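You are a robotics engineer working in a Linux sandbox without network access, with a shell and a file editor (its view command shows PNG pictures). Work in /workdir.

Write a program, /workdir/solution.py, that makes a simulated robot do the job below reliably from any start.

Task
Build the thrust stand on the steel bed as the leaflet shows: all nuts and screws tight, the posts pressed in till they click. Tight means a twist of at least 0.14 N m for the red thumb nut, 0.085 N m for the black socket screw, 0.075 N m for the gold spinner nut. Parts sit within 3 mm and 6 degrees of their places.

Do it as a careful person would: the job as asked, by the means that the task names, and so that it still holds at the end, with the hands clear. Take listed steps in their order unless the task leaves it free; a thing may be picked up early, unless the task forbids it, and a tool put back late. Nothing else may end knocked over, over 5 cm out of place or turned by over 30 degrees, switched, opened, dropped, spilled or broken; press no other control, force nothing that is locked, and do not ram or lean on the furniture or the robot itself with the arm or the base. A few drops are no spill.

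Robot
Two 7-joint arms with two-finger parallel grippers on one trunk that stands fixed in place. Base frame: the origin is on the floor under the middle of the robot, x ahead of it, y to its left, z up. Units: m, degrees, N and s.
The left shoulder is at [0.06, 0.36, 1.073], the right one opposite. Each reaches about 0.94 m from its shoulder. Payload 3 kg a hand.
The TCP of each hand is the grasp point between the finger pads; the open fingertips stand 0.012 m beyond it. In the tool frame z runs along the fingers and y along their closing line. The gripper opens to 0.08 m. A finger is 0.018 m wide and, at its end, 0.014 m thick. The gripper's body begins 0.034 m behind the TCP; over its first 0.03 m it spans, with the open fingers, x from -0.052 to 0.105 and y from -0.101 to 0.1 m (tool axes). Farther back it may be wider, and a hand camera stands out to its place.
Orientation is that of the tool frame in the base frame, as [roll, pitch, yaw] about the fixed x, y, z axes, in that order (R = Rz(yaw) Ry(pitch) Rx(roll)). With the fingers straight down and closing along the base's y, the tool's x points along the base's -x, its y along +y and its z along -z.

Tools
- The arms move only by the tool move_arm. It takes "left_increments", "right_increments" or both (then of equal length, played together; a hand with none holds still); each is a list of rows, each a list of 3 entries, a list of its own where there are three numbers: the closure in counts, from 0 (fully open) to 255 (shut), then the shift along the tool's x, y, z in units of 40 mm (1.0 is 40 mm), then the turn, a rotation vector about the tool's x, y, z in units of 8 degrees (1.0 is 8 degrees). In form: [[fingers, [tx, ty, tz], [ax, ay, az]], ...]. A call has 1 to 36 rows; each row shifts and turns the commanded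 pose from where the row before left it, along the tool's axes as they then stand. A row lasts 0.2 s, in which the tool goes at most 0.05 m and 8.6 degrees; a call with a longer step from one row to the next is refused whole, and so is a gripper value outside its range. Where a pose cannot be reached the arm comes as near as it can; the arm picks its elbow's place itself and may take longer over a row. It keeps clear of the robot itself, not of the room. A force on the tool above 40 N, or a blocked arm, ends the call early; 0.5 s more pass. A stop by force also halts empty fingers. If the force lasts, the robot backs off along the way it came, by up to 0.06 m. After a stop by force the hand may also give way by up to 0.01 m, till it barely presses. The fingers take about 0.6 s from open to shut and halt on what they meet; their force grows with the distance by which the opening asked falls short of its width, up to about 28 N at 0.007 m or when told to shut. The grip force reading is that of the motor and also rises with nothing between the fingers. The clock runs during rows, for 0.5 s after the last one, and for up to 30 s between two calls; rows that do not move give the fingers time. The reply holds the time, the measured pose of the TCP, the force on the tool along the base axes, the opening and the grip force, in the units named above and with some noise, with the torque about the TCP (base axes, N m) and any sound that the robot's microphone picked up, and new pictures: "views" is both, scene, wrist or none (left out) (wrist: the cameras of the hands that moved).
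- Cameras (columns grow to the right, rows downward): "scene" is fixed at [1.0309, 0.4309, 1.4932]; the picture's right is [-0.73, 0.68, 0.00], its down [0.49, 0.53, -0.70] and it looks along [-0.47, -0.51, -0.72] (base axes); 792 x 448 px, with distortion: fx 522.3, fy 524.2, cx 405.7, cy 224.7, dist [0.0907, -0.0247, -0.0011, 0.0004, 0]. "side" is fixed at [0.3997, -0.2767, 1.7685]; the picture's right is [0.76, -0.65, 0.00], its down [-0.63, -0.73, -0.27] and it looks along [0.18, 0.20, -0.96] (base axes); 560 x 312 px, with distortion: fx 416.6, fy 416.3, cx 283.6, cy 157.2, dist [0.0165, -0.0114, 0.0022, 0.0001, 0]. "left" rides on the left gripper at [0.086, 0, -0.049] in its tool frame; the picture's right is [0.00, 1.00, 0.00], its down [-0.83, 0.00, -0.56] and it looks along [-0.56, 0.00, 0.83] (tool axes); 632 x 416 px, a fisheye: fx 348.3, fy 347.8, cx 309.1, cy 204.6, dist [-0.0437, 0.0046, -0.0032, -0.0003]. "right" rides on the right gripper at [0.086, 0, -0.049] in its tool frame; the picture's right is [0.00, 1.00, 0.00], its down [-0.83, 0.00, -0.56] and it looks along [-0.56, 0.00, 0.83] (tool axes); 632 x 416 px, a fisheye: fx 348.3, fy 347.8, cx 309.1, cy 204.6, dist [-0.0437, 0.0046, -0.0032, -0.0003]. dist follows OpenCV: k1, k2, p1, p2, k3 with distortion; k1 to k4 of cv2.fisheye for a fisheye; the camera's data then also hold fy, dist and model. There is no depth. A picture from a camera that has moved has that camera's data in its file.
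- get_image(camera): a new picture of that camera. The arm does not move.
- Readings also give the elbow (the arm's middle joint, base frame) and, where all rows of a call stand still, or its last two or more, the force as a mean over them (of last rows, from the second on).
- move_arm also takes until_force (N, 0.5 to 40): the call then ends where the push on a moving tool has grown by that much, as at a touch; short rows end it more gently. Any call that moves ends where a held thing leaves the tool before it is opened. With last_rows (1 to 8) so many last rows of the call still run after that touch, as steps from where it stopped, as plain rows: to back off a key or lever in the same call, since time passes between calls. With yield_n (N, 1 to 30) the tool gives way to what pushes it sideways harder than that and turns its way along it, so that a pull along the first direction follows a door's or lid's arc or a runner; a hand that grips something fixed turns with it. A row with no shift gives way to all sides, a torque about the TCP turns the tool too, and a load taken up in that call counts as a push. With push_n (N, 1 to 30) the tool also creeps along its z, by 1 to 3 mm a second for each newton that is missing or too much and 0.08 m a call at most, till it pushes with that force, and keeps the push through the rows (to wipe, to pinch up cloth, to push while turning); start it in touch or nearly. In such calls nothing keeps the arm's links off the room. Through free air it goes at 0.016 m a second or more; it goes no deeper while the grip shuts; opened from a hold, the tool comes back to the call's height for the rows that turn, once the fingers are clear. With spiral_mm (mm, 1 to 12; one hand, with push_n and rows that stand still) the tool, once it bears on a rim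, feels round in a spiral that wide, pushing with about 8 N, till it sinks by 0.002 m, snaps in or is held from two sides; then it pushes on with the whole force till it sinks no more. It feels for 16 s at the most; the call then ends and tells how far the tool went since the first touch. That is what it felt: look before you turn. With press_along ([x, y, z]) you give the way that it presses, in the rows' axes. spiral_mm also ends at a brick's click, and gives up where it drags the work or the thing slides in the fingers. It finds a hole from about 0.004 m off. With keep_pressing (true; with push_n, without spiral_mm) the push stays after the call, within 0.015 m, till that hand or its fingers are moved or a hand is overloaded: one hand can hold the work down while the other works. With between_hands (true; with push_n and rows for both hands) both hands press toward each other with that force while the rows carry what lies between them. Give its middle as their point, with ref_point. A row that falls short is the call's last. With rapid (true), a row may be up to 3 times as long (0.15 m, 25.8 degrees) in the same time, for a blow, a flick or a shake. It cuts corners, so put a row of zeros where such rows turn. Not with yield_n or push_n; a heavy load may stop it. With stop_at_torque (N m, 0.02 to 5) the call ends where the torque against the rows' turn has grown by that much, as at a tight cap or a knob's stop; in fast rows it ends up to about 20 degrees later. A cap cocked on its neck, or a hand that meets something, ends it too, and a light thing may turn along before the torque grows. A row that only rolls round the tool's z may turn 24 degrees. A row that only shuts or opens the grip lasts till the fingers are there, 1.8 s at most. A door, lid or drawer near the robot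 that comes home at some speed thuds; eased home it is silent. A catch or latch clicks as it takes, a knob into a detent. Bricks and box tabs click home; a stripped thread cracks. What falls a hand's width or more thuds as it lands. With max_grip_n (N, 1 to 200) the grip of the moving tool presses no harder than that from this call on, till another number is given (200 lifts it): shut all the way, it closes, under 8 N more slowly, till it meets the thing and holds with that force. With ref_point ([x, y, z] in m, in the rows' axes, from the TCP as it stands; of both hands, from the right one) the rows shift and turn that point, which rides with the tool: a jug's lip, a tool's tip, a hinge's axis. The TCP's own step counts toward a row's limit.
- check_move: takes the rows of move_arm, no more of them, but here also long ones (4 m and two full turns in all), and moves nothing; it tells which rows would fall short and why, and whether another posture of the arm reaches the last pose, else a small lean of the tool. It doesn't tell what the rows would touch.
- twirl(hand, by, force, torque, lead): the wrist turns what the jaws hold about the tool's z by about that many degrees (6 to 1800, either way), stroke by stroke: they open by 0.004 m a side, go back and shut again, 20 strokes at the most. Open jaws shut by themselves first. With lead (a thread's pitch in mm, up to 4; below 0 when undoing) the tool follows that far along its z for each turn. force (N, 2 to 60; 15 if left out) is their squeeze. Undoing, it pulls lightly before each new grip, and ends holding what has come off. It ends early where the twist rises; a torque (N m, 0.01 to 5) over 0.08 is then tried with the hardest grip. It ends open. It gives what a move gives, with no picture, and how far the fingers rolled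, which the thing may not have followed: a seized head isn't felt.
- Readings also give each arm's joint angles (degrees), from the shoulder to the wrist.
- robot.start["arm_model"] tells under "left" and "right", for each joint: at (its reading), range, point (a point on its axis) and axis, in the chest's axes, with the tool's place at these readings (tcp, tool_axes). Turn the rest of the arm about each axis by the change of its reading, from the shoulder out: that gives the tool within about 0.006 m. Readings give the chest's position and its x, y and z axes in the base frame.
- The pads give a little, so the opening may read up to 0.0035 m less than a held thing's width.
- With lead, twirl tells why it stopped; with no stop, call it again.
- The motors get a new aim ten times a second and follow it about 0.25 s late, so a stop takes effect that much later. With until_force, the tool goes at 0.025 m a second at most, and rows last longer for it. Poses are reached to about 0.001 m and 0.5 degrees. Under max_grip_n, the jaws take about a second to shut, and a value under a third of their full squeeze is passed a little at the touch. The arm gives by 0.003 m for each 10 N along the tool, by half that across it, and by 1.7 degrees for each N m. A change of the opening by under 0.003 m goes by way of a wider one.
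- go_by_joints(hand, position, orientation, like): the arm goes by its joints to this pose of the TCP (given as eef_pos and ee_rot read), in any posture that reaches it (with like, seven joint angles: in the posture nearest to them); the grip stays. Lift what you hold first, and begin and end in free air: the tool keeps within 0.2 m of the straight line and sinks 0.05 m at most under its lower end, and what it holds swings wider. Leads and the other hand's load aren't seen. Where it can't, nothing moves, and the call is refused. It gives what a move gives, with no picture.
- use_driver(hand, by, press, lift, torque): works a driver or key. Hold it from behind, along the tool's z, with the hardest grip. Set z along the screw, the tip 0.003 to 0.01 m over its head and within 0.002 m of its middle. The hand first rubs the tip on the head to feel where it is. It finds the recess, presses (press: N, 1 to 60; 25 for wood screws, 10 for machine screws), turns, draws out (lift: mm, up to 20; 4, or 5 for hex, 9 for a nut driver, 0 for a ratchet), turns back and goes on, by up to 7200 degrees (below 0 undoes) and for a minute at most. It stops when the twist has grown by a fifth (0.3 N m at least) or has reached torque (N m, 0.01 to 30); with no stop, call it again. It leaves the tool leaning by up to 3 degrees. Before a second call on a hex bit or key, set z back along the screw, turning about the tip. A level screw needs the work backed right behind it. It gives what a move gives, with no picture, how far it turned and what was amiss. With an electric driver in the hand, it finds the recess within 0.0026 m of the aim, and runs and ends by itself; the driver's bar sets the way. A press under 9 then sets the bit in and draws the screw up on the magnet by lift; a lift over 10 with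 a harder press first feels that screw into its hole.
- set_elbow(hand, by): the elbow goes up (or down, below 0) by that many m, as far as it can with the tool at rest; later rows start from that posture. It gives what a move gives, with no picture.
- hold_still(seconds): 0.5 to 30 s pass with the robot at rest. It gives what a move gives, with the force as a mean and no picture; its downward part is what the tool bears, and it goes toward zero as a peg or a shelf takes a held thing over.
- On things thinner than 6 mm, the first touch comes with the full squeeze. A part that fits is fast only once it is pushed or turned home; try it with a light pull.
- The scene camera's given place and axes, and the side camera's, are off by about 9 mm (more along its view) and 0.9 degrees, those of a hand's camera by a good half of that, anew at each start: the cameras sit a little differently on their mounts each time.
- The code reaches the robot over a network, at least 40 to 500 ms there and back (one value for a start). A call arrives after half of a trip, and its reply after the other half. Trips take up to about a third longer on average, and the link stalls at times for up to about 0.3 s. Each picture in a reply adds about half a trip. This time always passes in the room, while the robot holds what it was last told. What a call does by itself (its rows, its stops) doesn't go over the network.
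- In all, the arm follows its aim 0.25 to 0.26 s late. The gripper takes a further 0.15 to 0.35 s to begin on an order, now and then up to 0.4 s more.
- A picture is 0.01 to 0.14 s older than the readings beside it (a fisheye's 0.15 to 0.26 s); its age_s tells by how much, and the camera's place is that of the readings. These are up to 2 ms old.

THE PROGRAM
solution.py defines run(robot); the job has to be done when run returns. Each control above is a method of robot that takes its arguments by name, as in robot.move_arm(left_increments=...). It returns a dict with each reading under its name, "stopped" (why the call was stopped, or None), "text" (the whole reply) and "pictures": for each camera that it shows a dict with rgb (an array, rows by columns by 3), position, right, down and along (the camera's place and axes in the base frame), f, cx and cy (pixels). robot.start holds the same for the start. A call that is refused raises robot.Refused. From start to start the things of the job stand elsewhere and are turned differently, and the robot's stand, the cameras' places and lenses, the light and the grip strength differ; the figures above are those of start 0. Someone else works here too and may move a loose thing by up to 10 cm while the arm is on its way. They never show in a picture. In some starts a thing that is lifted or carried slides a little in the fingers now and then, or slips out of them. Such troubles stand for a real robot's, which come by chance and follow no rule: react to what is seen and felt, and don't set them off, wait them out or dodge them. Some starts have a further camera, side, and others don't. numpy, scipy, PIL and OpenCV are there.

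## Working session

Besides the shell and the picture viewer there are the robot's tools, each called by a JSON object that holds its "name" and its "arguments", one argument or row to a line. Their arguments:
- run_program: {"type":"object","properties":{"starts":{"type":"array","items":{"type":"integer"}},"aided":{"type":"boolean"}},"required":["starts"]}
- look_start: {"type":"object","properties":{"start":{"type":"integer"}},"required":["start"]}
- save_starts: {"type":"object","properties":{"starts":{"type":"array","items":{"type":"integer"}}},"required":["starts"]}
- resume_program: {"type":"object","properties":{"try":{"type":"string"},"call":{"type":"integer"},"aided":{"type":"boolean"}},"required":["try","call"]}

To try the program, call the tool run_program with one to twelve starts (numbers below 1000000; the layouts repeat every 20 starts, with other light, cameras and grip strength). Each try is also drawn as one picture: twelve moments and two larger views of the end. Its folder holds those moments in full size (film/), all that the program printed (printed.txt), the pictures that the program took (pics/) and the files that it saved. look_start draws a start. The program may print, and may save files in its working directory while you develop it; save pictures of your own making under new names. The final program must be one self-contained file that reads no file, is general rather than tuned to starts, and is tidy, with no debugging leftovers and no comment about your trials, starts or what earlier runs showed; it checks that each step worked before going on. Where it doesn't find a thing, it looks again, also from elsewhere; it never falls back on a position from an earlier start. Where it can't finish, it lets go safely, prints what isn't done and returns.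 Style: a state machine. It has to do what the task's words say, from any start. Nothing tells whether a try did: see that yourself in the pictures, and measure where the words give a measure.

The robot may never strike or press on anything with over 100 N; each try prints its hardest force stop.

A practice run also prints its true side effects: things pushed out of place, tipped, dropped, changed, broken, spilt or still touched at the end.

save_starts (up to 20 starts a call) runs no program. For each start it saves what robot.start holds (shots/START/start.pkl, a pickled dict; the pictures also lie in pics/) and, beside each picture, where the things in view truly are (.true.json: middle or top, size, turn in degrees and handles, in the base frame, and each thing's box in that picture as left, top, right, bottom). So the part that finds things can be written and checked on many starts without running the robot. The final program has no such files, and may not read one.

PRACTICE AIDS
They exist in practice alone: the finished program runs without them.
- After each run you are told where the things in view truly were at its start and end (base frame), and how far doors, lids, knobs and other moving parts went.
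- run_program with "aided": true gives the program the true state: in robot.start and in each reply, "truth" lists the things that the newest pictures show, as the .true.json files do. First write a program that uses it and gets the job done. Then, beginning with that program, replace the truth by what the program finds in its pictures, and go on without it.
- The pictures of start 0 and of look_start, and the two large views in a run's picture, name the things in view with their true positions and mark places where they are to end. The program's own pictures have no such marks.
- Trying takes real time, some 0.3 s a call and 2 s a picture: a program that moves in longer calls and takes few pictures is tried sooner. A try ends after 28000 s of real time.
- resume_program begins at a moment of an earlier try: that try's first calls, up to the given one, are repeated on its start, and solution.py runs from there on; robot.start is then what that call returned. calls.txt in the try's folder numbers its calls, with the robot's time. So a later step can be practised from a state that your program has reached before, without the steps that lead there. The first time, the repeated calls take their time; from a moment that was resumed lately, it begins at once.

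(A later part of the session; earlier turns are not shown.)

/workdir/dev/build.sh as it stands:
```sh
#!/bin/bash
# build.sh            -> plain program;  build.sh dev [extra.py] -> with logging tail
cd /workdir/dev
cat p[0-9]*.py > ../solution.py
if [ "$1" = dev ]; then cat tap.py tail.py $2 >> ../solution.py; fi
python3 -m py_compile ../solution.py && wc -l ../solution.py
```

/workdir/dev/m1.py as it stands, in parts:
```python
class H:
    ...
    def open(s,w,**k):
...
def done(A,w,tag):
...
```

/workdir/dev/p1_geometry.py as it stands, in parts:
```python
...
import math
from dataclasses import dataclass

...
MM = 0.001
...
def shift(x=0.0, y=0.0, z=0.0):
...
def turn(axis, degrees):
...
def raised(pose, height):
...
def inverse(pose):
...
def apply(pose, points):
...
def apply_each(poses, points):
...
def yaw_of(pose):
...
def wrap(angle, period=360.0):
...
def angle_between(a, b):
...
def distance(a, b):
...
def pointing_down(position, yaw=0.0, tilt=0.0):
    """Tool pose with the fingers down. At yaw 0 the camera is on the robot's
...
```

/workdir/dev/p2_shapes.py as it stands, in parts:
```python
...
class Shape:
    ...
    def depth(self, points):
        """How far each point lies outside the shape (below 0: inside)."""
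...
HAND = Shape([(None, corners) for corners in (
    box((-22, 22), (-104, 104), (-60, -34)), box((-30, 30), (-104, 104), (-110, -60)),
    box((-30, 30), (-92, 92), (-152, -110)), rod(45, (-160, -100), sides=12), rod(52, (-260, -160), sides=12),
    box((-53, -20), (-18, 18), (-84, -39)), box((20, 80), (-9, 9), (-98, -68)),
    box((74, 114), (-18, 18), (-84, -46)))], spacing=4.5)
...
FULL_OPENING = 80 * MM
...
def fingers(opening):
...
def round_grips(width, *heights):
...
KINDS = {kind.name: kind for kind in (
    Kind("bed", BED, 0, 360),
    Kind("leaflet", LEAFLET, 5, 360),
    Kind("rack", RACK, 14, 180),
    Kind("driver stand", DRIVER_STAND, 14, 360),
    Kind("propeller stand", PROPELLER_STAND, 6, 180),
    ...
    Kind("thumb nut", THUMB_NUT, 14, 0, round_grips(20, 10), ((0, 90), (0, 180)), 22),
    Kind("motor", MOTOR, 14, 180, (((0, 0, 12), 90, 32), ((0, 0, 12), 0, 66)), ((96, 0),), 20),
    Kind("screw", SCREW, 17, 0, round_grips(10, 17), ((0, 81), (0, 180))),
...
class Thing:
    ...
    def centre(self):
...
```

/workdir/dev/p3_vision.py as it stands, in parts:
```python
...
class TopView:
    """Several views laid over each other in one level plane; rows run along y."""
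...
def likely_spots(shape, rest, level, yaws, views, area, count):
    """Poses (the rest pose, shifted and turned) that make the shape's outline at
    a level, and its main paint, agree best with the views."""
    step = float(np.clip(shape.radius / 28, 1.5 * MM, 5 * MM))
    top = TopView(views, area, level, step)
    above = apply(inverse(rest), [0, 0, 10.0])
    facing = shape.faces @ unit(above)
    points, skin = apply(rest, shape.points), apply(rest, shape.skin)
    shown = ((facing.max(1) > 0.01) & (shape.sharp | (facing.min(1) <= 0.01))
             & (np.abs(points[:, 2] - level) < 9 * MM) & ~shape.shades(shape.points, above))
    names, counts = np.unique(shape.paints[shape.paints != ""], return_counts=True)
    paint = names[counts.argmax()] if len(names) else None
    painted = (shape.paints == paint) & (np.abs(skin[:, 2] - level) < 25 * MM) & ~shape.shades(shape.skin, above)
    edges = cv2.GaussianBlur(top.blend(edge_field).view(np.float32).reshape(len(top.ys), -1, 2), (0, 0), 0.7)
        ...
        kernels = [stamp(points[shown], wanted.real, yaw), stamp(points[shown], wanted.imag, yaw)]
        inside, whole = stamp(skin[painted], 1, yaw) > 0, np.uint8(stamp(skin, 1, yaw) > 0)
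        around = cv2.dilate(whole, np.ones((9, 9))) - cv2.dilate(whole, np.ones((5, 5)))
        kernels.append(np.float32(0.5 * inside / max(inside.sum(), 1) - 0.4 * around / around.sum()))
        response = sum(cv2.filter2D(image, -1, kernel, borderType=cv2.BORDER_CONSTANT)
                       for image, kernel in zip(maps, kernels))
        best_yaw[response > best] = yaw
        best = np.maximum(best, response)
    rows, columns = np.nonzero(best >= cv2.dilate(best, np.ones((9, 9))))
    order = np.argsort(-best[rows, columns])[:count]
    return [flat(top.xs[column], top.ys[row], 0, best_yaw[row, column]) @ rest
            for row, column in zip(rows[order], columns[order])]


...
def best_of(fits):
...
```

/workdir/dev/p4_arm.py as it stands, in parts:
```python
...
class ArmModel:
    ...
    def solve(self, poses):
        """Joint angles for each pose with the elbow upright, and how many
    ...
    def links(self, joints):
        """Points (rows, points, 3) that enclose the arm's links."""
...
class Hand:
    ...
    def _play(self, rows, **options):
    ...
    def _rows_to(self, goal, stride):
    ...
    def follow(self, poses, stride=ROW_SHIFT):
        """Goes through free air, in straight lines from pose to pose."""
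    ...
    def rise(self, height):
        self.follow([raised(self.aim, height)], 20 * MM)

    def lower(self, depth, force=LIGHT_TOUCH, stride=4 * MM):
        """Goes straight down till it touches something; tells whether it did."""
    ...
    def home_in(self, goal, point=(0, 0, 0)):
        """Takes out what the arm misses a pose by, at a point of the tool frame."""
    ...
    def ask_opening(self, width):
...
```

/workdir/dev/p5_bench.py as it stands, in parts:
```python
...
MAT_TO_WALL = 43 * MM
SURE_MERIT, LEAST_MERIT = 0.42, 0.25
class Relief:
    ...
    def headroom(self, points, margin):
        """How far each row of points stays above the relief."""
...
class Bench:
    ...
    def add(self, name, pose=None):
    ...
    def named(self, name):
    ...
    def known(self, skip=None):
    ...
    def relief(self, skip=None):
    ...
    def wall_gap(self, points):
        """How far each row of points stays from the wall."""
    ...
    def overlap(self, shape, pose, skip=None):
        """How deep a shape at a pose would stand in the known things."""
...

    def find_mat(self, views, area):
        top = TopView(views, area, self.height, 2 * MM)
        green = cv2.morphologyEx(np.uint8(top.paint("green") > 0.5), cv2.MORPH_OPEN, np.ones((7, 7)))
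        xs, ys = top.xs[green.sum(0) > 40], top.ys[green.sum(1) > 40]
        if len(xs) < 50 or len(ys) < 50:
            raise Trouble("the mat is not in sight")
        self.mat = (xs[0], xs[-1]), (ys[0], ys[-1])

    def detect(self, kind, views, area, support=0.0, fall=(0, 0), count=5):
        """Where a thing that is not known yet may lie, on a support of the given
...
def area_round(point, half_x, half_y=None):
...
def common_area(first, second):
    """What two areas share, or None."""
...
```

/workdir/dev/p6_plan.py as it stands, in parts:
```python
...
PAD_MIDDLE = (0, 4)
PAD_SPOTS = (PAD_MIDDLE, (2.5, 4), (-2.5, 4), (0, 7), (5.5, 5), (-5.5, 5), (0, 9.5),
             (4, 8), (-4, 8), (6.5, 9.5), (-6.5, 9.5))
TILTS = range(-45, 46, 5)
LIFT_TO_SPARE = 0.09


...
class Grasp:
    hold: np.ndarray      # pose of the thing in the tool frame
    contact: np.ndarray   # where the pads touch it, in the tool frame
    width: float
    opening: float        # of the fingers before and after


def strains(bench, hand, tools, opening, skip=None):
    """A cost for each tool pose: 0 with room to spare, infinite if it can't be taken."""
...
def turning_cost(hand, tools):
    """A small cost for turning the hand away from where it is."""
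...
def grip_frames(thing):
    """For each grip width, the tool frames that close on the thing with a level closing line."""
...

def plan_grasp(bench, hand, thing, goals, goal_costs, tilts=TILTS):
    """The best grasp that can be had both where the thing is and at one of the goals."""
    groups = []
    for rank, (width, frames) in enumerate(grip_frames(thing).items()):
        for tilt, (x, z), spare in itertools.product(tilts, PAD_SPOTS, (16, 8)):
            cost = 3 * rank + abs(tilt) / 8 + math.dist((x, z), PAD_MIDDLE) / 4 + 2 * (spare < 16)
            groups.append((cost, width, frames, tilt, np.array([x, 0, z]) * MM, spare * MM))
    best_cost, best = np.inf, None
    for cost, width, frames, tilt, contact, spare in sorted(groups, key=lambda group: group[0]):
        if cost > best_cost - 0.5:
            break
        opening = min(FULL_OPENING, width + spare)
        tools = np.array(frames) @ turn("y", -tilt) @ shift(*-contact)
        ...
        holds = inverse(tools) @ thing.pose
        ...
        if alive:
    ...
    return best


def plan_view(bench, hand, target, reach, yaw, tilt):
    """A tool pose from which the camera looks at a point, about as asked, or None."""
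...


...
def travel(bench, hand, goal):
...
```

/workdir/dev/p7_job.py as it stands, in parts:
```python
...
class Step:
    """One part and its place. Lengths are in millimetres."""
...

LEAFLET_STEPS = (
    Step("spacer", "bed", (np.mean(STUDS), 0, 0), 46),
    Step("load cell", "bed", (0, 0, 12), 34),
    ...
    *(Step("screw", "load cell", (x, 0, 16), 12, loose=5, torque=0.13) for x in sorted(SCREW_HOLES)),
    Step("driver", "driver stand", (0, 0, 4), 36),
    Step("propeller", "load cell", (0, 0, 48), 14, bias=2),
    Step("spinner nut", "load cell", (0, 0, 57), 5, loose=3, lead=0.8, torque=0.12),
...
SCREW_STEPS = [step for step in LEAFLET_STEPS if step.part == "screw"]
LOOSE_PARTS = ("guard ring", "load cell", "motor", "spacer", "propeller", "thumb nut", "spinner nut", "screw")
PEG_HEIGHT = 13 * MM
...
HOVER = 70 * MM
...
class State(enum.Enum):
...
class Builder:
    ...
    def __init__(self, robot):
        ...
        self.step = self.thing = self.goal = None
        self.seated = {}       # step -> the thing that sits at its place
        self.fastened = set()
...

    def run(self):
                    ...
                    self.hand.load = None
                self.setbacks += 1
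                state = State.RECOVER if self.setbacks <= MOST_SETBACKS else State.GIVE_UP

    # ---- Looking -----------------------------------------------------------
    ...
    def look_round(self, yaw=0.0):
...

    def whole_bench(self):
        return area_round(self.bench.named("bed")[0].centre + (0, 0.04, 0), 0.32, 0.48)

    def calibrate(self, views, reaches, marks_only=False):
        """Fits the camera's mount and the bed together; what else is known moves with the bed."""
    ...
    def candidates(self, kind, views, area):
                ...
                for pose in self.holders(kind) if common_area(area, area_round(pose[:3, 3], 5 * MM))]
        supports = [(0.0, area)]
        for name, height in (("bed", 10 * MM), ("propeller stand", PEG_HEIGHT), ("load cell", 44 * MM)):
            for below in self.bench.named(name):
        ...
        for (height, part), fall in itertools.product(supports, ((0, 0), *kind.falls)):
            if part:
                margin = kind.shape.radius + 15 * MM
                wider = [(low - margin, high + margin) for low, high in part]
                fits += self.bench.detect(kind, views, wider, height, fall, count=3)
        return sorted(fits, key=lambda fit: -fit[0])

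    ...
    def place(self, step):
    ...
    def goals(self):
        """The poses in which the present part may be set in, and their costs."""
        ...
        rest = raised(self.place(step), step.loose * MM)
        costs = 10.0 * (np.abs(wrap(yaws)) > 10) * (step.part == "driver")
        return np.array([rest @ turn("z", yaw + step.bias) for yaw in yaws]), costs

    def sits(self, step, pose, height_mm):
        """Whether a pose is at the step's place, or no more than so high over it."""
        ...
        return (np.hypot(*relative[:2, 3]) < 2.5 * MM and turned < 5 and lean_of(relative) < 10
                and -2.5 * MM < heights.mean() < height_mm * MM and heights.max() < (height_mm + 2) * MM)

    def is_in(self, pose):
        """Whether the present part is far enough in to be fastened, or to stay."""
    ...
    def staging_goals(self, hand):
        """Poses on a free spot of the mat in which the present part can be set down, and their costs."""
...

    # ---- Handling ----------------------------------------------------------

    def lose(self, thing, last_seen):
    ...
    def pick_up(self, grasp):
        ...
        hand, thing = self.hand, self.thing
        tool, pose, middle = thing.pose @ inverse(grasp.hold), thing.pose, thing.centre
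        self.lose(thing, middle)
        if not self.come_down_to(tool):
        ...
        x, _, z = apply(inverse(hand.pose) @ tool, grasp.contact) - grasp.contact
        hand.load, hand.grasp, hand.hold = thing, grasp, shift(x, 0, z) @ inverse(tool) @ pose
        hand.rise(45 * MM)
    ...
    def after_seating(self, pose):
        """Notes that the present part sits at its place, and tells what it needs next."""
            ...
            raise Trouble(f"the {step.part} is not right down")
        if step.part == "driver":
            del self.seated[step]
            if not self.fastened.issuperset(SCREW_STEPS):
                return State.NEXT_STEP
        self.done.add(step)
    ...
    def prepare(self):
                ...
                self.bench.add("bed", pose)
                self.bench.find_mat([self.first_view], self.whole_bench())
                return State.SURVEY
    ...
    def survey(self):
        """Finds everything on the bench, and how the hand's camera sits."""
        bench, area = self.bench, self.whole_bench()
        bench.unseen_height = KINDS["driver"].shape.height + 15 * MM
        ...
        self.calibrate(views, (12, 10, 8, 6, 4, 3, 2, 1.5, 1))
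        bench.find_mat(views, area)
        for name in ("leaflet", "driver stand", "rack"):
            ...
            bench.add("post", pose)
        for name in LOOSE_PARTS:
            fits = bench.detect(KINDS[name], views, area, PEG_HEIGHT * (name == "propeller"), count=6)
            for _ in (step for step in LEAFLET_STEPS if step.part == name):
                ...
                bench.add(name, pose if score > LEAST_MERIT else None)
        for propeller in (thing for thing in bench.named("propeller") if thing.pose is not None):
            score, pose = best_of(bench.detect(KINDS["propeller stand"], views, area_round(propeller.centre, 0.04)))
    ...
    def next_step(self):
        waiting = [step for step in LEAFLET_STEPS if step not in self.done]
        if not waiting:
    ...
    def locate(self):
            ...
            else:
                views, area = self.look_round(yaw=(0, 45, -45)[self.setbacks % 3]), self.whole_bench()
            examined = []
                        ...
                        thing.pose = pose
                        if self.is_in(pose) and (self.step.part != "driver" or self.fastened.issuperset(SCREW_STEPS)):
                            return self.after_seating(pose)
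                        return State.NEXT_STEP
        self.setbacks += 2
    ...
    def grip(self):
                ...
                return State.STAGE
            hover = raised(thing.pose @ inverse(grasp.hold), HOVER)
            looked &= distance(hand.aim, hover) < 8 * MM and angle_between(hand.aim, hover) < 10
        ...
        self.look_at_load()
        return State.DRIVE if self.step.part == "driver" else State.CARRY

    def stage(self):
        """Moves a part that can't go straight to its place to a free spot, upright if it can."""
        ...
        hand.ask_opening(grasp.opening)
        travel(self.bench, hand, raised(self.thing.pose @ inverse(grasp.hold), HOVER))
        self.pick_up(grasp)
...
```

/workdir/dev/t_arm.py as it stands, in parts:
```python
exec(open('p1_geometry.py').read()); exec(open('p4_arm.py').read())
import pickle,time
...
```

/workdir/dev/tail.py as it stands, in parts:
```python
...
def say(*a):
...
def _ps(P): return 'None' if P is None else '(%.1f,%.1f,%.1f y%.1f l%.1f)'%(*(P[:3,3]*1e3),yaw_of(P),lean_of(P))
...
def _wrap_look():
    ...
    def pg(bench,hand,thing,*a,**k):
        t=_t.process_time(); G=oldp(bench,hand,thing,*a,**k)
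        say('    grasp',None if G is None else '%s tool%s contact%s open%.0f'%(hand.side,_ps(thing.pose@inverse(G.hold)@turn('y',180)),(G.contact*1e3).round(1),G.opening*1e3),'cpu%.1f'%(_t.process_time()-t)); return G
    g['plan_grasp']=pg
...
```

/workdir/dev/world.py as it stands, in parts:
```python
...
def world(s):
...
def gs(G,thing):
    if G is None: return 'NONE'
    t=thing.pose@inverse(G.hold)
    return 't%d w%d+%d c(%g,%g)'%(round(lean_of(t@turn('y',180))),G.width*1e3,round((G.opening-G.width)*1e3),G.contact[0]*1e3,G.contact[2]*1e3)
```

View /workdir/v/a.png

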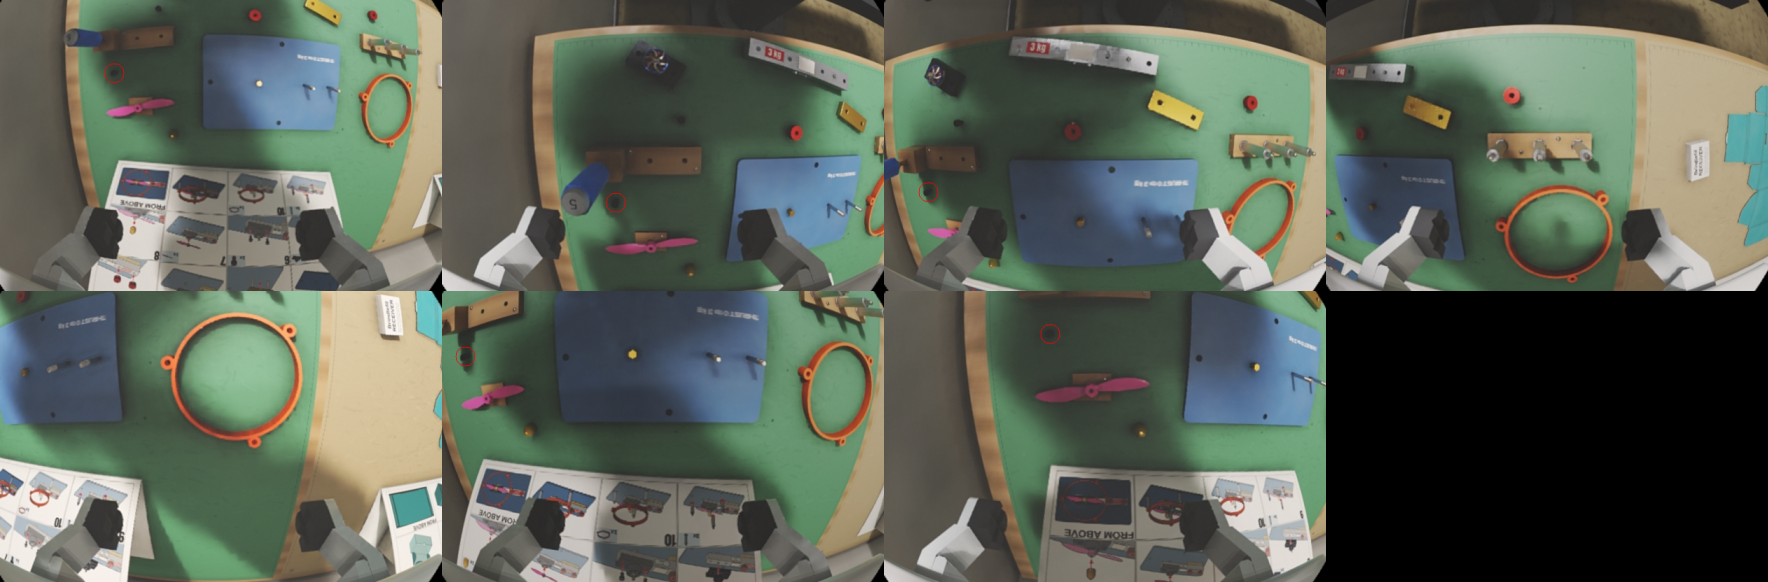

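```bash
cd /workdir/dev; cp p*.py old/ 2>/dev/null; python3 - <<'E'
def sub(f,a,b,n=1):
    s=open(f).read(); assert s.count(a)>=1,(f,a); 
    if n: assert s.count(a)==n,(f,a,s.count(a))
    open(f,'w').write(s.replace(a,b))
open('ed.py','w').write('''def sub(f,a,b,n=1):
    s=open(f).read(); assert s.count(a)==n,(f,a,s.count(a))
    open(f,'w').write(s.replace(a,b))
def between(f,a,b,new):
    s=open(f).read(); i=s.index(a); j=s.index(b,i); assert s.count(a)==1,(f,a)
    open(f,'w').write(s[:i]+new+s[j:])
''')
from ed import *
sub('p1_geometry.py','from dataclasses import dataclass','from dataclasses import dataclass, replace')
sub('p2_shapes.py','''(((0, 0, 12), 90, 32), ((0, 0, 12), 0, 66)), ((96, 0),), 20),''','''(((0, 0, 12), 90, 32), ((0, 0, 12), 0, 66), *round_grips(28, 26)),
         ((96, 0),), 20),''')
sub('p3_vision.py','''    top = TopView(views, area, level, step)
''','''    margin = shape.radius + 15 * MM
    top = TopView(views, [(low - margin, high + margin) for low, high in area], level, step)
''')
sub('p3_vision.py','''    rows, columns = np.nonzero(best >= cv2.dilate(best, np.ones((9, 9))))
''','''    within_x, within_y = ((low <= line) & (line <= high) for line, (low, high) in zip((top.xs, top.ys), area))
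    rows, columns = np.nonzero((best >= cv2.dilate(best, np.ones((9, 9)))) & within_x & within_y[:, None])
''')
sub('p4_arm.py','''        self.follow([raised(self.aim, height)], 20 * MM)
''','''        self.follow([raised(self.aim, height)], 20 * MM)
        self.aim = self.pose
''')
sub('p5_bench.py','''    def find_mat(self, views, area):
        top = TopView(views, area, self.height, 2 * MM)
''','''    def area(self):
        """Where things may lie: on the mat or next to it."""
        (front, back), (right, left) = self.mat
        return (front - 15 * MM, back + 15 * MM), (right - 30 * MM, left + 0.12)

    def find_mat(self, views):
        top = TopView(views, area_round(self.named("bed")[0].centre, 0.34, 0.46), self.height, 2 * MM)
''')
f='p7_job.py'
sub(f,'''    def whole_bench(self):
        return area_round(self.bench.named("bed")[0].centre + (0, 0.04, 0), 0.32, 0.48)

''','''    def find_loose_parts(self, views):
        """Gives a pose to each loose part that has none yet and shows in the views."""
        bench = self.bench
        for name in LOOSE_PARTS:
            missing = [thing for thing in bench.named(name) if thing.pose is None]
            support = PEG_HEIGHT * (name == "propeller")
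            fits = bench.detect(KINDS[name], views, bench.area(), support, count=6 * len(missing)) if missing else []
            for thing in missing:
                score, pose = best_of([fit for fit in fits if bench.overlap(thing.kind.shape, fit[1]) < 2 * MM])
                thing.pose = pose if score > LEAST_MERIT else None

''')
sub(f,'self.bench.find_mat([self.first_view], self.whole_bench())','self.bench.find_mat([self.first_view])')
sub(f,'bench, area = self.bench, self.whole_bench()','bench = self.bench')
sub(f,'bench.find_mat(views, area)','bench.find_mat(views)')
sub(f,'self.setbacks % 3]), self.whole_bench()','self.setbacks % 3]), self.bench.area()')
between(f,'''        for name in LOOSE_PARTS:
            fits = bench.detect(KINDS[name], views, area''','''        for propeller in (thing''','''        for step in LEAFLET_STEPS:
            if step.part in LOOSE_PARTS:
                bench.add(step.part)
        self.find_loose_parts(views)
        for yaw in (60, -60):
            if len(bench.known()) < len(bench.things):
                self.find_loose_parts(self.look_round(yaw))
''')
sub(f,'''            if part:
                margin = kind.shape.radius + 15 * MM
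                wider = [(low - margin, high + margin) for low, high in part]
                fits += self.bench.detect(kind, views, wider, height, fall, count=3)
''','''            if part:
                fits += self.bench.detect(kind, views, part, height, fall, count=4)
''')
sub(f,'''        supports = [(0.0, area)]
''','''        supports = [(0.0, common_area(area, self.bench.area()))]
''')
sub(f,'and -2.5 * MM < heights.mean()','and -5 * MM < heights.mean()')
# driver detour
sub(f,'''    Step("driver", "driver stand", (0, 0, 4), 36),
''','''    DRIVER_HOME,
''')
sub(f,'''LEAFLET_STEPS = (
''','''DRIVER_HOME = Step("driver", "driver stand", (0, 0, 4), 36)
DRIVER_ASIDE = Step("driver", "driver stand", (-91, 0, 3), 11)
LEAFLET_STEPS = (
''')
sub(f,'''        self.seated = {} ''','''        self.agenda = list(LEAFLET_STEPS)
        self.seated = {} ''')
sub(f,'''waiting = [step for step in LEAFLET_STEPS if step not in self.done]''','''waiting = [step for step in self.agenda if step not in self.done]''')
sub(f,'''            if not self.fastened.issuperset(SCREW_STEPS):
                return State.NEXT_STEP''','''            if step is DRIVER_HOME and not self.fastened.issuperset(SCREW_STEPS):
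                return State.NEXT_STEP''')
sub(f,'''if self.is_in(pose) and (self.step.part != "driver" or self.fastened.issuperset(SCREW_STEPS)):
                            return self.after_seating(pose)
                        return State.NEXT_STEP''','''return self.after_seating(pose) if self.is_in(pose) else State.NEXT_STEP''')
sub(f,'''        return State.DRIVE if self.step.part == "driver" else State.CARRY

''','''        return State.DRIVE if self.step is DRIVER_HOME else State.CARRY

''')
sub(f,'''            return State.DRIVE if self.step.part == "driver" else State.CARRY''','''            return State.DRIVE if self.step is DRIVER_HOME else State.CARRY''')
sub(f,'''        self.setbacks += 1
        for hand in (self.right, self.left):
''','''        if self.driver_is_in_the_way():
            self.plan_driver_detour()
            return State.NEXT_STEP
        self.setbacks += 1
        for hand in (self.right, self.left):
''')
sub(f,'''    # ---- Handling ---''','''    def driver_is_in_the_way(self):
        driver = self.bench.named("driver")[0]
        return (self.thing is not driver and driver.pose is not None and self.sits(DRIVER_HOME, driver.pose, 5)
                and distance(driver.pose, self.thing.pose) < 0.14)

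    def plan_driver_detour(self):
        """Has the driver wait in a spare hole of its stand till the present step is done."""
        self.agenda.insert(self.agenda.index(self.step), replace(DRIVER_ASIDE))
        if DRIVER_HOME in self.done:
            self.done.remove(DRIVER_HOME)
            self.agenda.remove(DRIVER_HOME)
            self.agenda.insert(self.agenda.index(self.step) + 1, DRIVER_HOME)

    # ---- Handling ---''')
sub(f,'''costs = 10.0 * (np.abs(wrap(yaws)) > 10) * (step.part == "driver")''','''costs = 10.0 * (np.abs(wrap(yaws)) > 10) * (step is DRIVER_HOME)''')
sub(f,'''        if step.part == "driver":
            del self.seated[step]''','''        if step.part == "driver":
            self.seated.pop(step)''')
E
cat > t9.py <<'E'
from world import *
import sys
for s in map(int,sys.argv[1:]) if len(sys.argv)>1 else range(20):
    b=world(s); out=[]; t0=time.time()
    while True:
        w=[st for st in b.agenda if st not in b.done]
        if not w: break
        b.step=st=w[0]
        spare=[t for t in b.bench.named(st.part) if t not in b.seated.values()]
        if not spare: b.done.add(st); continue
        b.thing=th=spare[0]
        G=plan_grasp(b.bench,b.right,th,*b.goals())
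        o=gs(G,th)
        if G is None:
            if b.driver_is_in_the_way(): b.plan_driver_detour(); out.append('DETOUR'); continue
            for h in (b.right,b.left):
                G2=plan_grasp(b.bench,h,th,*b.staging_goals(h)); o+=' stage-%s:%s'%(h.side,gs(G2,th))
                if G2: break
        out.append('%s %s'%(st.part[:5],o))
        th.pose=b.place(st); b.done.add(st)
        if st.part!='driver': b.seated[st]=th
    print(s,' | '.join(out),'%.0fs'%(time.time()-t0),flush=True)
E
python3 t9.py 5 10 13 17 18 | sed -e 's/t0 w[0-9]*+16 c(0,4)/./g'
```

```text
5 space t10 w71+9 c(0,9.5) | load  t10 w24+16 c(0,4) | thumb t10 w20+16 c(0,7) | thumb . | motor . | screw t5 w10+16 c(0,4) | screw . | drive . | prope . | spinn t10 w16+16 c(0,7) | post . | post . | post . | guard t10 w4+16 c(0,4) 4s
10 space t0 w24+16 c(0,7) | load  t10 w24+16 c(0,4) | thumb . | thumb . | motor . | screw t10 w10+16 c(0,7) | screw . | drive . | prope . | spinn t15 w16+16 c(0,7) | post . | post . | post . | guard . 3s
13 space t0 w71+9 c(0,9.5) | load  t5 w24+16 c(0,4) | thumb . | thumb . | motor t5 w32+16 c(0,4) | screw t10 w10+16 c(0,7) | DETOUR | drive . | screw NONE stage-right:NONE stage-left:NONE | drive . | prope . | spinn . | post . | post . | post . | guard . 5s
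17 space t0 w71+9 c(0,9.5) | load  . | thumb . | thumb t5 w20+16 c(0,4) | motor t10 w32+16 c(0,4) | screw . | screw . | drive . | prope . | DETOUR | drive . | spinn t10 w16+16 c(-4,8) | drive . | post . | post . | post . | guard . 3s
18 space t5 w24+16 c(0,9.5) | load  t10 w24+16 c(0,4) | thumb . | thumb t10 w20+16 c(0,7) | motor t25 w32+16 c(0,7) | screw t10 w10+16 c(0,7) | screw . | drive . | prope . | DETOUR | drive . | spinn t15 w16+16 c(-4,8) | drive . | post . | post . | post . | guard . 4s
```

```bash
cd /workdir/dev; cat > t13.py <<'E'
from world import *
def diag(b,hand,th,rolls):
    W=b.bench; relief=W.relief(th); rows=[]
    for width,frames in grip_frames(th).items():
      for roll in rolls:
        for tilt in np.arange(0,61,2.5):
            for x,z in ((0,4),(0,9.5),(-4,8),(-6.5,9.5)):
                op=min(.08,width+8*MM)
                tools=np.array(frames)@turn('x',roll)@turn('y',-tilt)@shift(-x*MM,0,-z*MM)
                w=W.wall_gap(apply_each(tools,HAND.corners)); tools=tools[w>0]; w=w[w>0]
                if not len(w): continue
                f=relief.headroom(apply_each(tools,fingers(op).cloud),0); h=relief.headroom(apply_each(tools,HAND.cloud),1); ok=(f>0)&(h>0)
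                if ok.any():
                    j,r=hand.arm.solve(tools[ok]); j2,r2=hand.arm.solve(raised(tools[ok],.09)); L=hand.arm.links(j)
                    for k,i in enumerate(np.flatnonzero(ok)):
                        rows.append((width*1e3,roll,tilt,x,z,wrap(yaw_of(tools[i])-180),f[i]*1e3,h[i]*1e3,w[i]*1e3,W.wall_gap(L)[k]*1e3,relief.headroom(L,2)[k]*1e3,r[k],r2[k],*np.degrees(j[k])))
    return np.array(rows)
b=world(13); th=b.bench.named('screw')[1]; b.bench.named('driver')[0].pose=b.place(DRIVER_ASIDE); b.bench.named('screw')[0].pose=None
for roll in (0,5,10):
    R=diag(b,b.right,th,{roll,-roll})
    m=np.min([R[:,6]*4,R[:,7],R[:,8],R[:,9],R[:,10],R[:,11],R[:,12]],0)
    for i in np.argsort(-m)[:6]: print('   w%d roll%d tilt%g c(%g,%g) yaw%d | fing%.1f hand%.1f wall%.1f | linkwall%.1f linkrel%.1f room%.1f %.1f |'%tuple(R[i,:13]),R[i,13:].round(),flush=True)
a=b.right.arm; print(a.points.round(3),a.axes.round(2),np.degrees(a.at),a.tool.round(3),sep='\n')
E
python3 t13.py
```

```text
   w10 roll0 tilt12.5 c(-6.5,9.5) yaw-94 | fing11.2 hand9.4 wall1.9 | linkwall-0.4 linkrel163.0 room-0.3 15.8 | [-20.  25.   0. 140. -47.  16. 119.]
   w10 roll0 tilt15 c(-6.5,9.5) yaw-86 | fing10.6 hand5.5 wall4.6 | linkwall-4.0 linkrel161.0 room-2.7 16.5 | [-21.  25.   0. 140. -58.  16. 122.]
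   w10 roll0 tilt12.5 c(-6.5,9.5) yaw-101 | fing11.2 hand10.4 wall0.2 | linkwall3.6 linkrel164.7 room-4.3 9.7 | [-19.  25.   0. 140. -43.  18. 123.]
   w10 roll0 tilt12.5 c(-6.5,9.5) yaw-86 | fing11.2 hand10.2 wall2.1 | linkwall-5.3 linkrel161.4 room3.8 18.2 | [-21.  25.   0. 141. -51.  15. 115.]
   w10 roll0 tilt15 c(-4,8) yaw-94 | fing9.8 hand3.3 wall1.7 | linkwall-1.0 linkrel161.8 room-5.9 10.9 | [-20.  25.   0. 140. -53.  18. 125.]
   w10 roll0 tilt30 c(0,9.5) yaw-71 | fing10.3 hand8.1 wall7.6 | linkwall9.5 linkrel161.0 room-5.4 -5.9 | [ -18.   25.    0.  139.  -96.   24. -214.]
   w10 roll5 tilt15 c(-6.5,9.5) yaw-85 | fing8.6 hand3.9 wall4.9 | linkwall8.4 linkrel165.1 room6.4 20.3 | [-18.  25.   0. 139. -47.  22. 113.]
   w10 roll5 tilt15 c(-6.5,9.5) yaw-77 | fing8.6 hand4.1 wall3.8 | linkwall4.2 linkrel163.4 room9.6 22.7 | [-19.  25.   0. 140. -53.  20. 109.]
   w10 roll5 tilt15 c(-6.5,9.5) yaw-92 | fing8.6 hand2.9 wall4.1 | linkwall10.5 linkrel166.8 room3.2 15.2 | [-18.  25.   0. 138. -43.  24. 116.]
   w10 roll5 tilt12.5 c(-6.5,9.5) yaw-85 | fing9.2 hand8.5 wall2.4 | linkwall7.4 linkrel166.3 room12.2 25.0 | [-19.  25.   0. 139. -42.  21. 107.]
   w10 roll5 tilt15 c(-4,8) yaw-85 | fing7.8 hand2.1 wall2.1 | linkwall6.3 linkrel164.2 room6.6 20.5 | [-19.  25.   0. 139. -48.  22. 112.]
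   w10 roll5 tilt12.5 c(-6.5,9.5) yaw-92 | fing9.2 hand7.7 wall1.6 | linkwall9.3 linkrel168.0 room8.3 19.4 | [-18.  25.   0. 139. -37.  22. 111.]
   w10 roll10 tilt15 c(-6.5,9.5) yaw-68 | fing6.7 hand4.5 wall4.5 | linkwall10.3 linkrel165.0 room18.4 26.6 | [-18.  25.   0. 139. -51.  23. 100.]
   w10 roll10 tilt22.5 c(-6.5,9.5) yaw-67 | fing4.9 hand9.2 wall10.2 | linkwall14.2 linkrel161.4 room2.9 19.0 | [-16.  25.   0. 138. -67.  26. 116.]
   w10 roll10 tilt12.5 c(-6.5,9.5) yaw-84 | fing7.3 hand6.6 wall2.7 | linkwall12.9 linkrel170.2 room17.6 26.9 | [-17.  25.   0. 137. -35.  27. 101.]
   w10 roll10 tilt12.5 c(-6.5,9.5) yaw-76 | fing7.3 hand6.6 wall2.3 | linkwall11.6 linkrel168.4 room20.0 29.5 | [-17.  25.   0. 138. -40.  25.  98.]
   w10 roll10 tilt15 c(-6.5,9.5) yaw-76 | fing6.7 hand2.2 wall4.8 | linkwall12.4 linkrel166.7 room15.7 27.8 | [-17.  25.   0. 138. -45.  26. 103.]
   w10 roll10 tilt12.5 c(-6.5,9.5) yaw-69 | fing7.3 hand7.7 wall2.0 | linkwall9.8 linkrel166.6 room18.0 27.1 | [-18.  25.   0. 139. -45.  23.  95.]
[[ 0.06 -0.36  1.07]
 [ 0.06 -0.36  1.07]
 [ 0.02 -0.36  1.39]
 [ 0.1  -0.36  1.4 ]
 [ 0.47 -0.38  1.26]
 [ 0.47 -0.38  1.26]
 [ 0.56 -0.38  1.16]]
[[ 0.    0.    1.  ]
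 [ 0.06  1.    0.  ]
 [-0.12  0.01  0.99]
 [ 0.04  1.   -0.  ]
 [ 0.85 -0.04 -0.53]
 [ 0.04  1.    0.  ]
 [-0.    0.   -1.  ]]
[ -3.16  -7.04   0.85 128.94   0.12  58.11  -2.37]
[[-1.    0.   -0.    0.56]
 [ 0.    1.    0.   -0.38]
 [ 0.   -0.   -1.    1.06]
 [ 0.    0.    0.    1.  ]]
```

```bash
cd /workdir/dev; python3 - <<'E'
import cv2,numpy as np
ims=[cv2.imread('/workdir/shots/%d/pics/000_scene.png'%s) for s in (13,17)]
cv2.imwrite('/workdir/v/a.png',np.hstack(ims))
E
```

```text
(no output)
```

View /workdir/v/a.png

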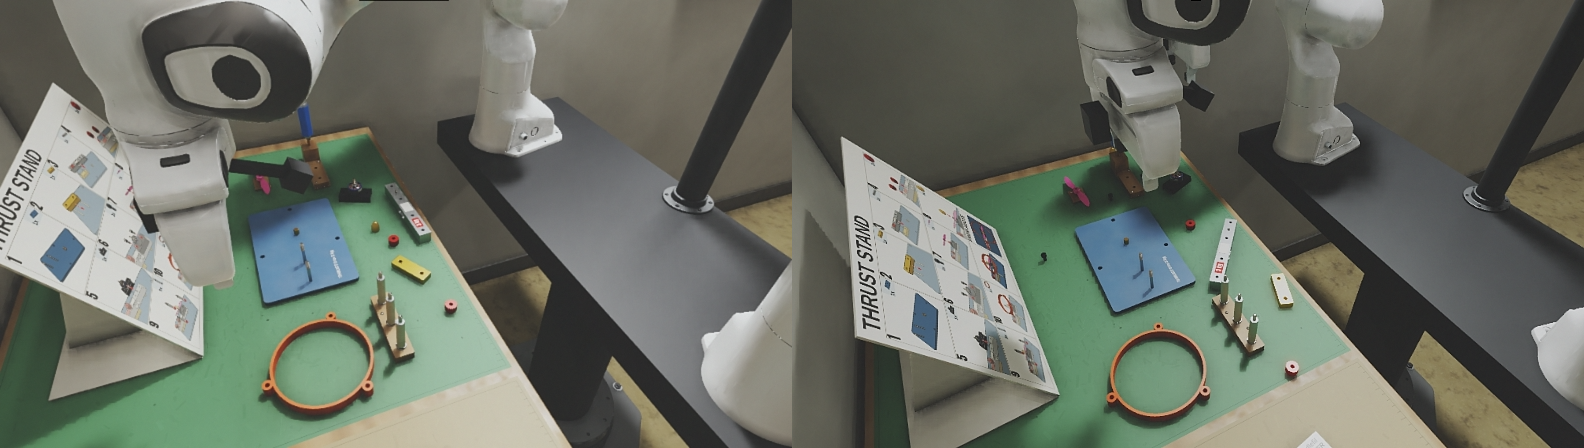

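```bash
cd /workdir/dev; python3 - <<'E'
from ed import *
f='p6_plan.py'
sub(f,'''TILTS = range(-45, 46, 5)
''','''TILTS = range(-45, 46, 5)
ROLLS = (0, 5, -5, 10, -10)
''')
sub(f,'''    hold: np.ndarray      # pose of the thing in the tool frame
''','''    approach: np.ndarray  # pose of the thing in the tool frame before the fingers shut
    hold: np.ndarray      # the same once the pads have lined it up
''')
between(f,'def plan_grasp(','def plan_view(','''def plan_grasp(bench, hand, thing, goals, goal_costs):
    """The best grasp that can be had both where the thing is and at one of the goals."""
    groups = []
    for rank, (width, frames) in enumerate(grip_frames(thing).items()):
        for roll, tilt, (x, z), spare in itertools.product(ROLLS, TILTS, PAD_SPOTS, (16, 8)):
            if not roll or (thing.kind.shape.radius < 20 * MM and tilt <= 30 and spare == 8):
                cost = 3 * rank + abs(roll) + abs(tilt) / 8 + math.dist((x, z), PAD_MIDDLE) / 4 + 2 * (spare < 16)
                groups.append((cost, width, np.array(frames), roll, tilt, np.array([x, 0, z]) * MM, spare * MM))
    best_cost, best = np.inf, None
    for cost, width, frames, roll, tilt, contact, spare in sorted(groups, key=lambda group: group[0]):
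        if cost > best_cost - 0.5:
            break
        opening = min(FULL_OPENING, width + spare)
        stance = turn("y", -tilt) @ shift(*-contact)
        tools, holds = frames @ turn("x", roll) @ stance, inverse(frames @ stance) @ thing.pose
        costs = cost + strains(bench, hand, tools, opening, thing) + turning_cost(hand, tools)
        alive = [index for index in np.flatnonzero(costs < best_cost)
                 if HAND.depth(apply(holds[index], thing.kind.shape.probes)).min() > 1.5 * MM]
        if alive:
            placing = (goals[None] @ inverse(holds[alive])[:, None]).reshape(-1, 4, 4)
            placing = strains(bench, hand, placing, opening, thing).reshape(len(alive), -1)
            costs = costs[alive] + (placing + goal_costs).min(1)
            if costs.min() < best_cost:
                best_cost, index = costs.min(), alive[costs.argmin()]
                best = Grasp(inverse(tools[index]) @ thing.pose, holds[index], contact, width, opening)
    return best


''')
f='p7_job.py'
sub(f,'tool, pose, middle = thing.pose @ inverse(grasp.hold), thing.pose, thing.centre\n        self.lose(thing, middle)','tool = thing.pose @ inverse(grasp.approach)\n        self.lose(thing, thing.centre)')
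sub(f,'shift(x, 0, z) @ inverse(tool) @ pose','shift(x, 0, z) @ grasp.hold')
sub(f,'hover = raised(thing.pose @ inverse(grasp.hold), HOVER)','hover = raised(thing.pose @ inverse(grasp.approach), HOVER)')
sub(f,'raised(self.thing.pose @ inverse(grasp.hold), HOVER)','raised(self.thing.pose @ inverse(grasp.approach), HOVER)')
sub('tail.py',"thing.pose@inverse(G.hold)@turn('y',180)),","thing.pose@inverse(G.approach)@turn('y',180))+(' roll%.0f'%angle_between(G.hold,G.approach)),")
sub('world.py',"t=thing.pose@inverse(G.hold)\n    return 't%d","t=thing.pose@inverse(G.hold)\n    return 'r%d '%round(angle_between(G.hold,G.approach))*(angle_between(G.hold,G.approach)>1)+'t%d")
E
python3 t9.py 1 13 16 17 18 | sed -e 's/t0 w[0-9]*+16 c(0,4)/./g'
cat > hook_a.py <<'E'
import os as _os
_S=int(_os.getcwd().split('start')[-1]) if 'start' in _os.getcwd() else -1
def _hook(b,name,out):
    if name=='survey' and _S==17: b.agenda.insert(0,replace(DRIVER_ASIDE))
    if name=='survey' and _S==6:
        h=b.right; wall=b.bench.mat[1][0]-MAT_TO_WALL; x=b.bench.named('bed')[0].centre[0]-0.18
        for yaw,tilt,gap in ((-90,0,.075),(-90,30,.05),(0,0,.125)):
            P=pointing_down((x,wall+gap,.93),yaw,tilt); h.ask_opening(0); travel(b.bench,h,P); h.home_in(P)
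            h._play(h._rows_to(shift(y=-.04)@h.aim,2*MM),until_force=3)
            L=h.arm.links(h.joints[None])
            say('WALL',yaw,tilt,h.stop[:60],'model gap hand %.1f fingers %.1f links %.1f'%(b.bench.wall_gap(apply(h.pose,HAND.corners))*1e3,b.bench.wall_gap(apply(h.pose,fingers(0).corners))*1e3,b.bench.wall_gap(L)[0]*1e3),_ps(h.pose),np.degrees(h.joints).round())
            h.follow([shift(y=.05)@h.aim])
    if CUR['r'].last['clock']>2400: return State.DONE
CUR['hook']=_hook
E
./build.sh dev hook_a.py
```

```text
1 space t0 w71+9 c(0,7) | load  t5 w24+16 c(0,4) | thumb . | thumb . | motor t5 w32+16 c(0,4) | screw t10 w10+16 c(-6.5,9.5) | screw t10 w10+16 c(0,7) | drive . | prope . | spinn t5 w16+16 c(0,7) | post . | post . | post . | guard . 2s
13 space t0 w71+9 c(0,9.5) | load  t5 w24+16 c(0,4) | thumb . | thumb . | motor t5 w32+16 c(0,4) | screw t10 w10+16 c(0,7) | DETOUR | drive . | screw r10 t15 w10+8 c(-6.5,9.5) | drive . | prope . | spinn . | post . | post . | post . | guard . 6s
16 space t0 w71+9 c(0,7) | load  . | thumb t5 w20+16 c(0,4) | thumb t5 w20+16 c(0,7) | motor t5 w32+16 c(0,4) | screw . | screw t45 w10+16 c(0,9.5) | drive . | prope . | spinn t10 w16+16 c(-6.5,9.5) | post . | post . | post . | guard . 3s
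17 space t0 w71+9 c(0,9.5) | load  . | thumb . | thumb t5 w20+16 c(0,4) | motor t10 w32+16 c(0,4) | screw . | screw . | drive . | prope . | DETOUR | drive . | spinn t10 w16+16 c(-4,8) | drive . | post . | post . | post . | guard . 4s
18 space t5 w24+16 c(0,9.5) | load  t10 w24+16 c(0,4) | thumb . | thumb t10 w20+16 c(0,7) | motor t25 w32+16 c(0,7) | screw t10 w10+16 c(0,7) | screw . | drive . | prope . | spinn r5 t10 w16+8 c(-6.5,9.5) | post . | post . | post . | guard . 4s
2009 ../solution.py
```

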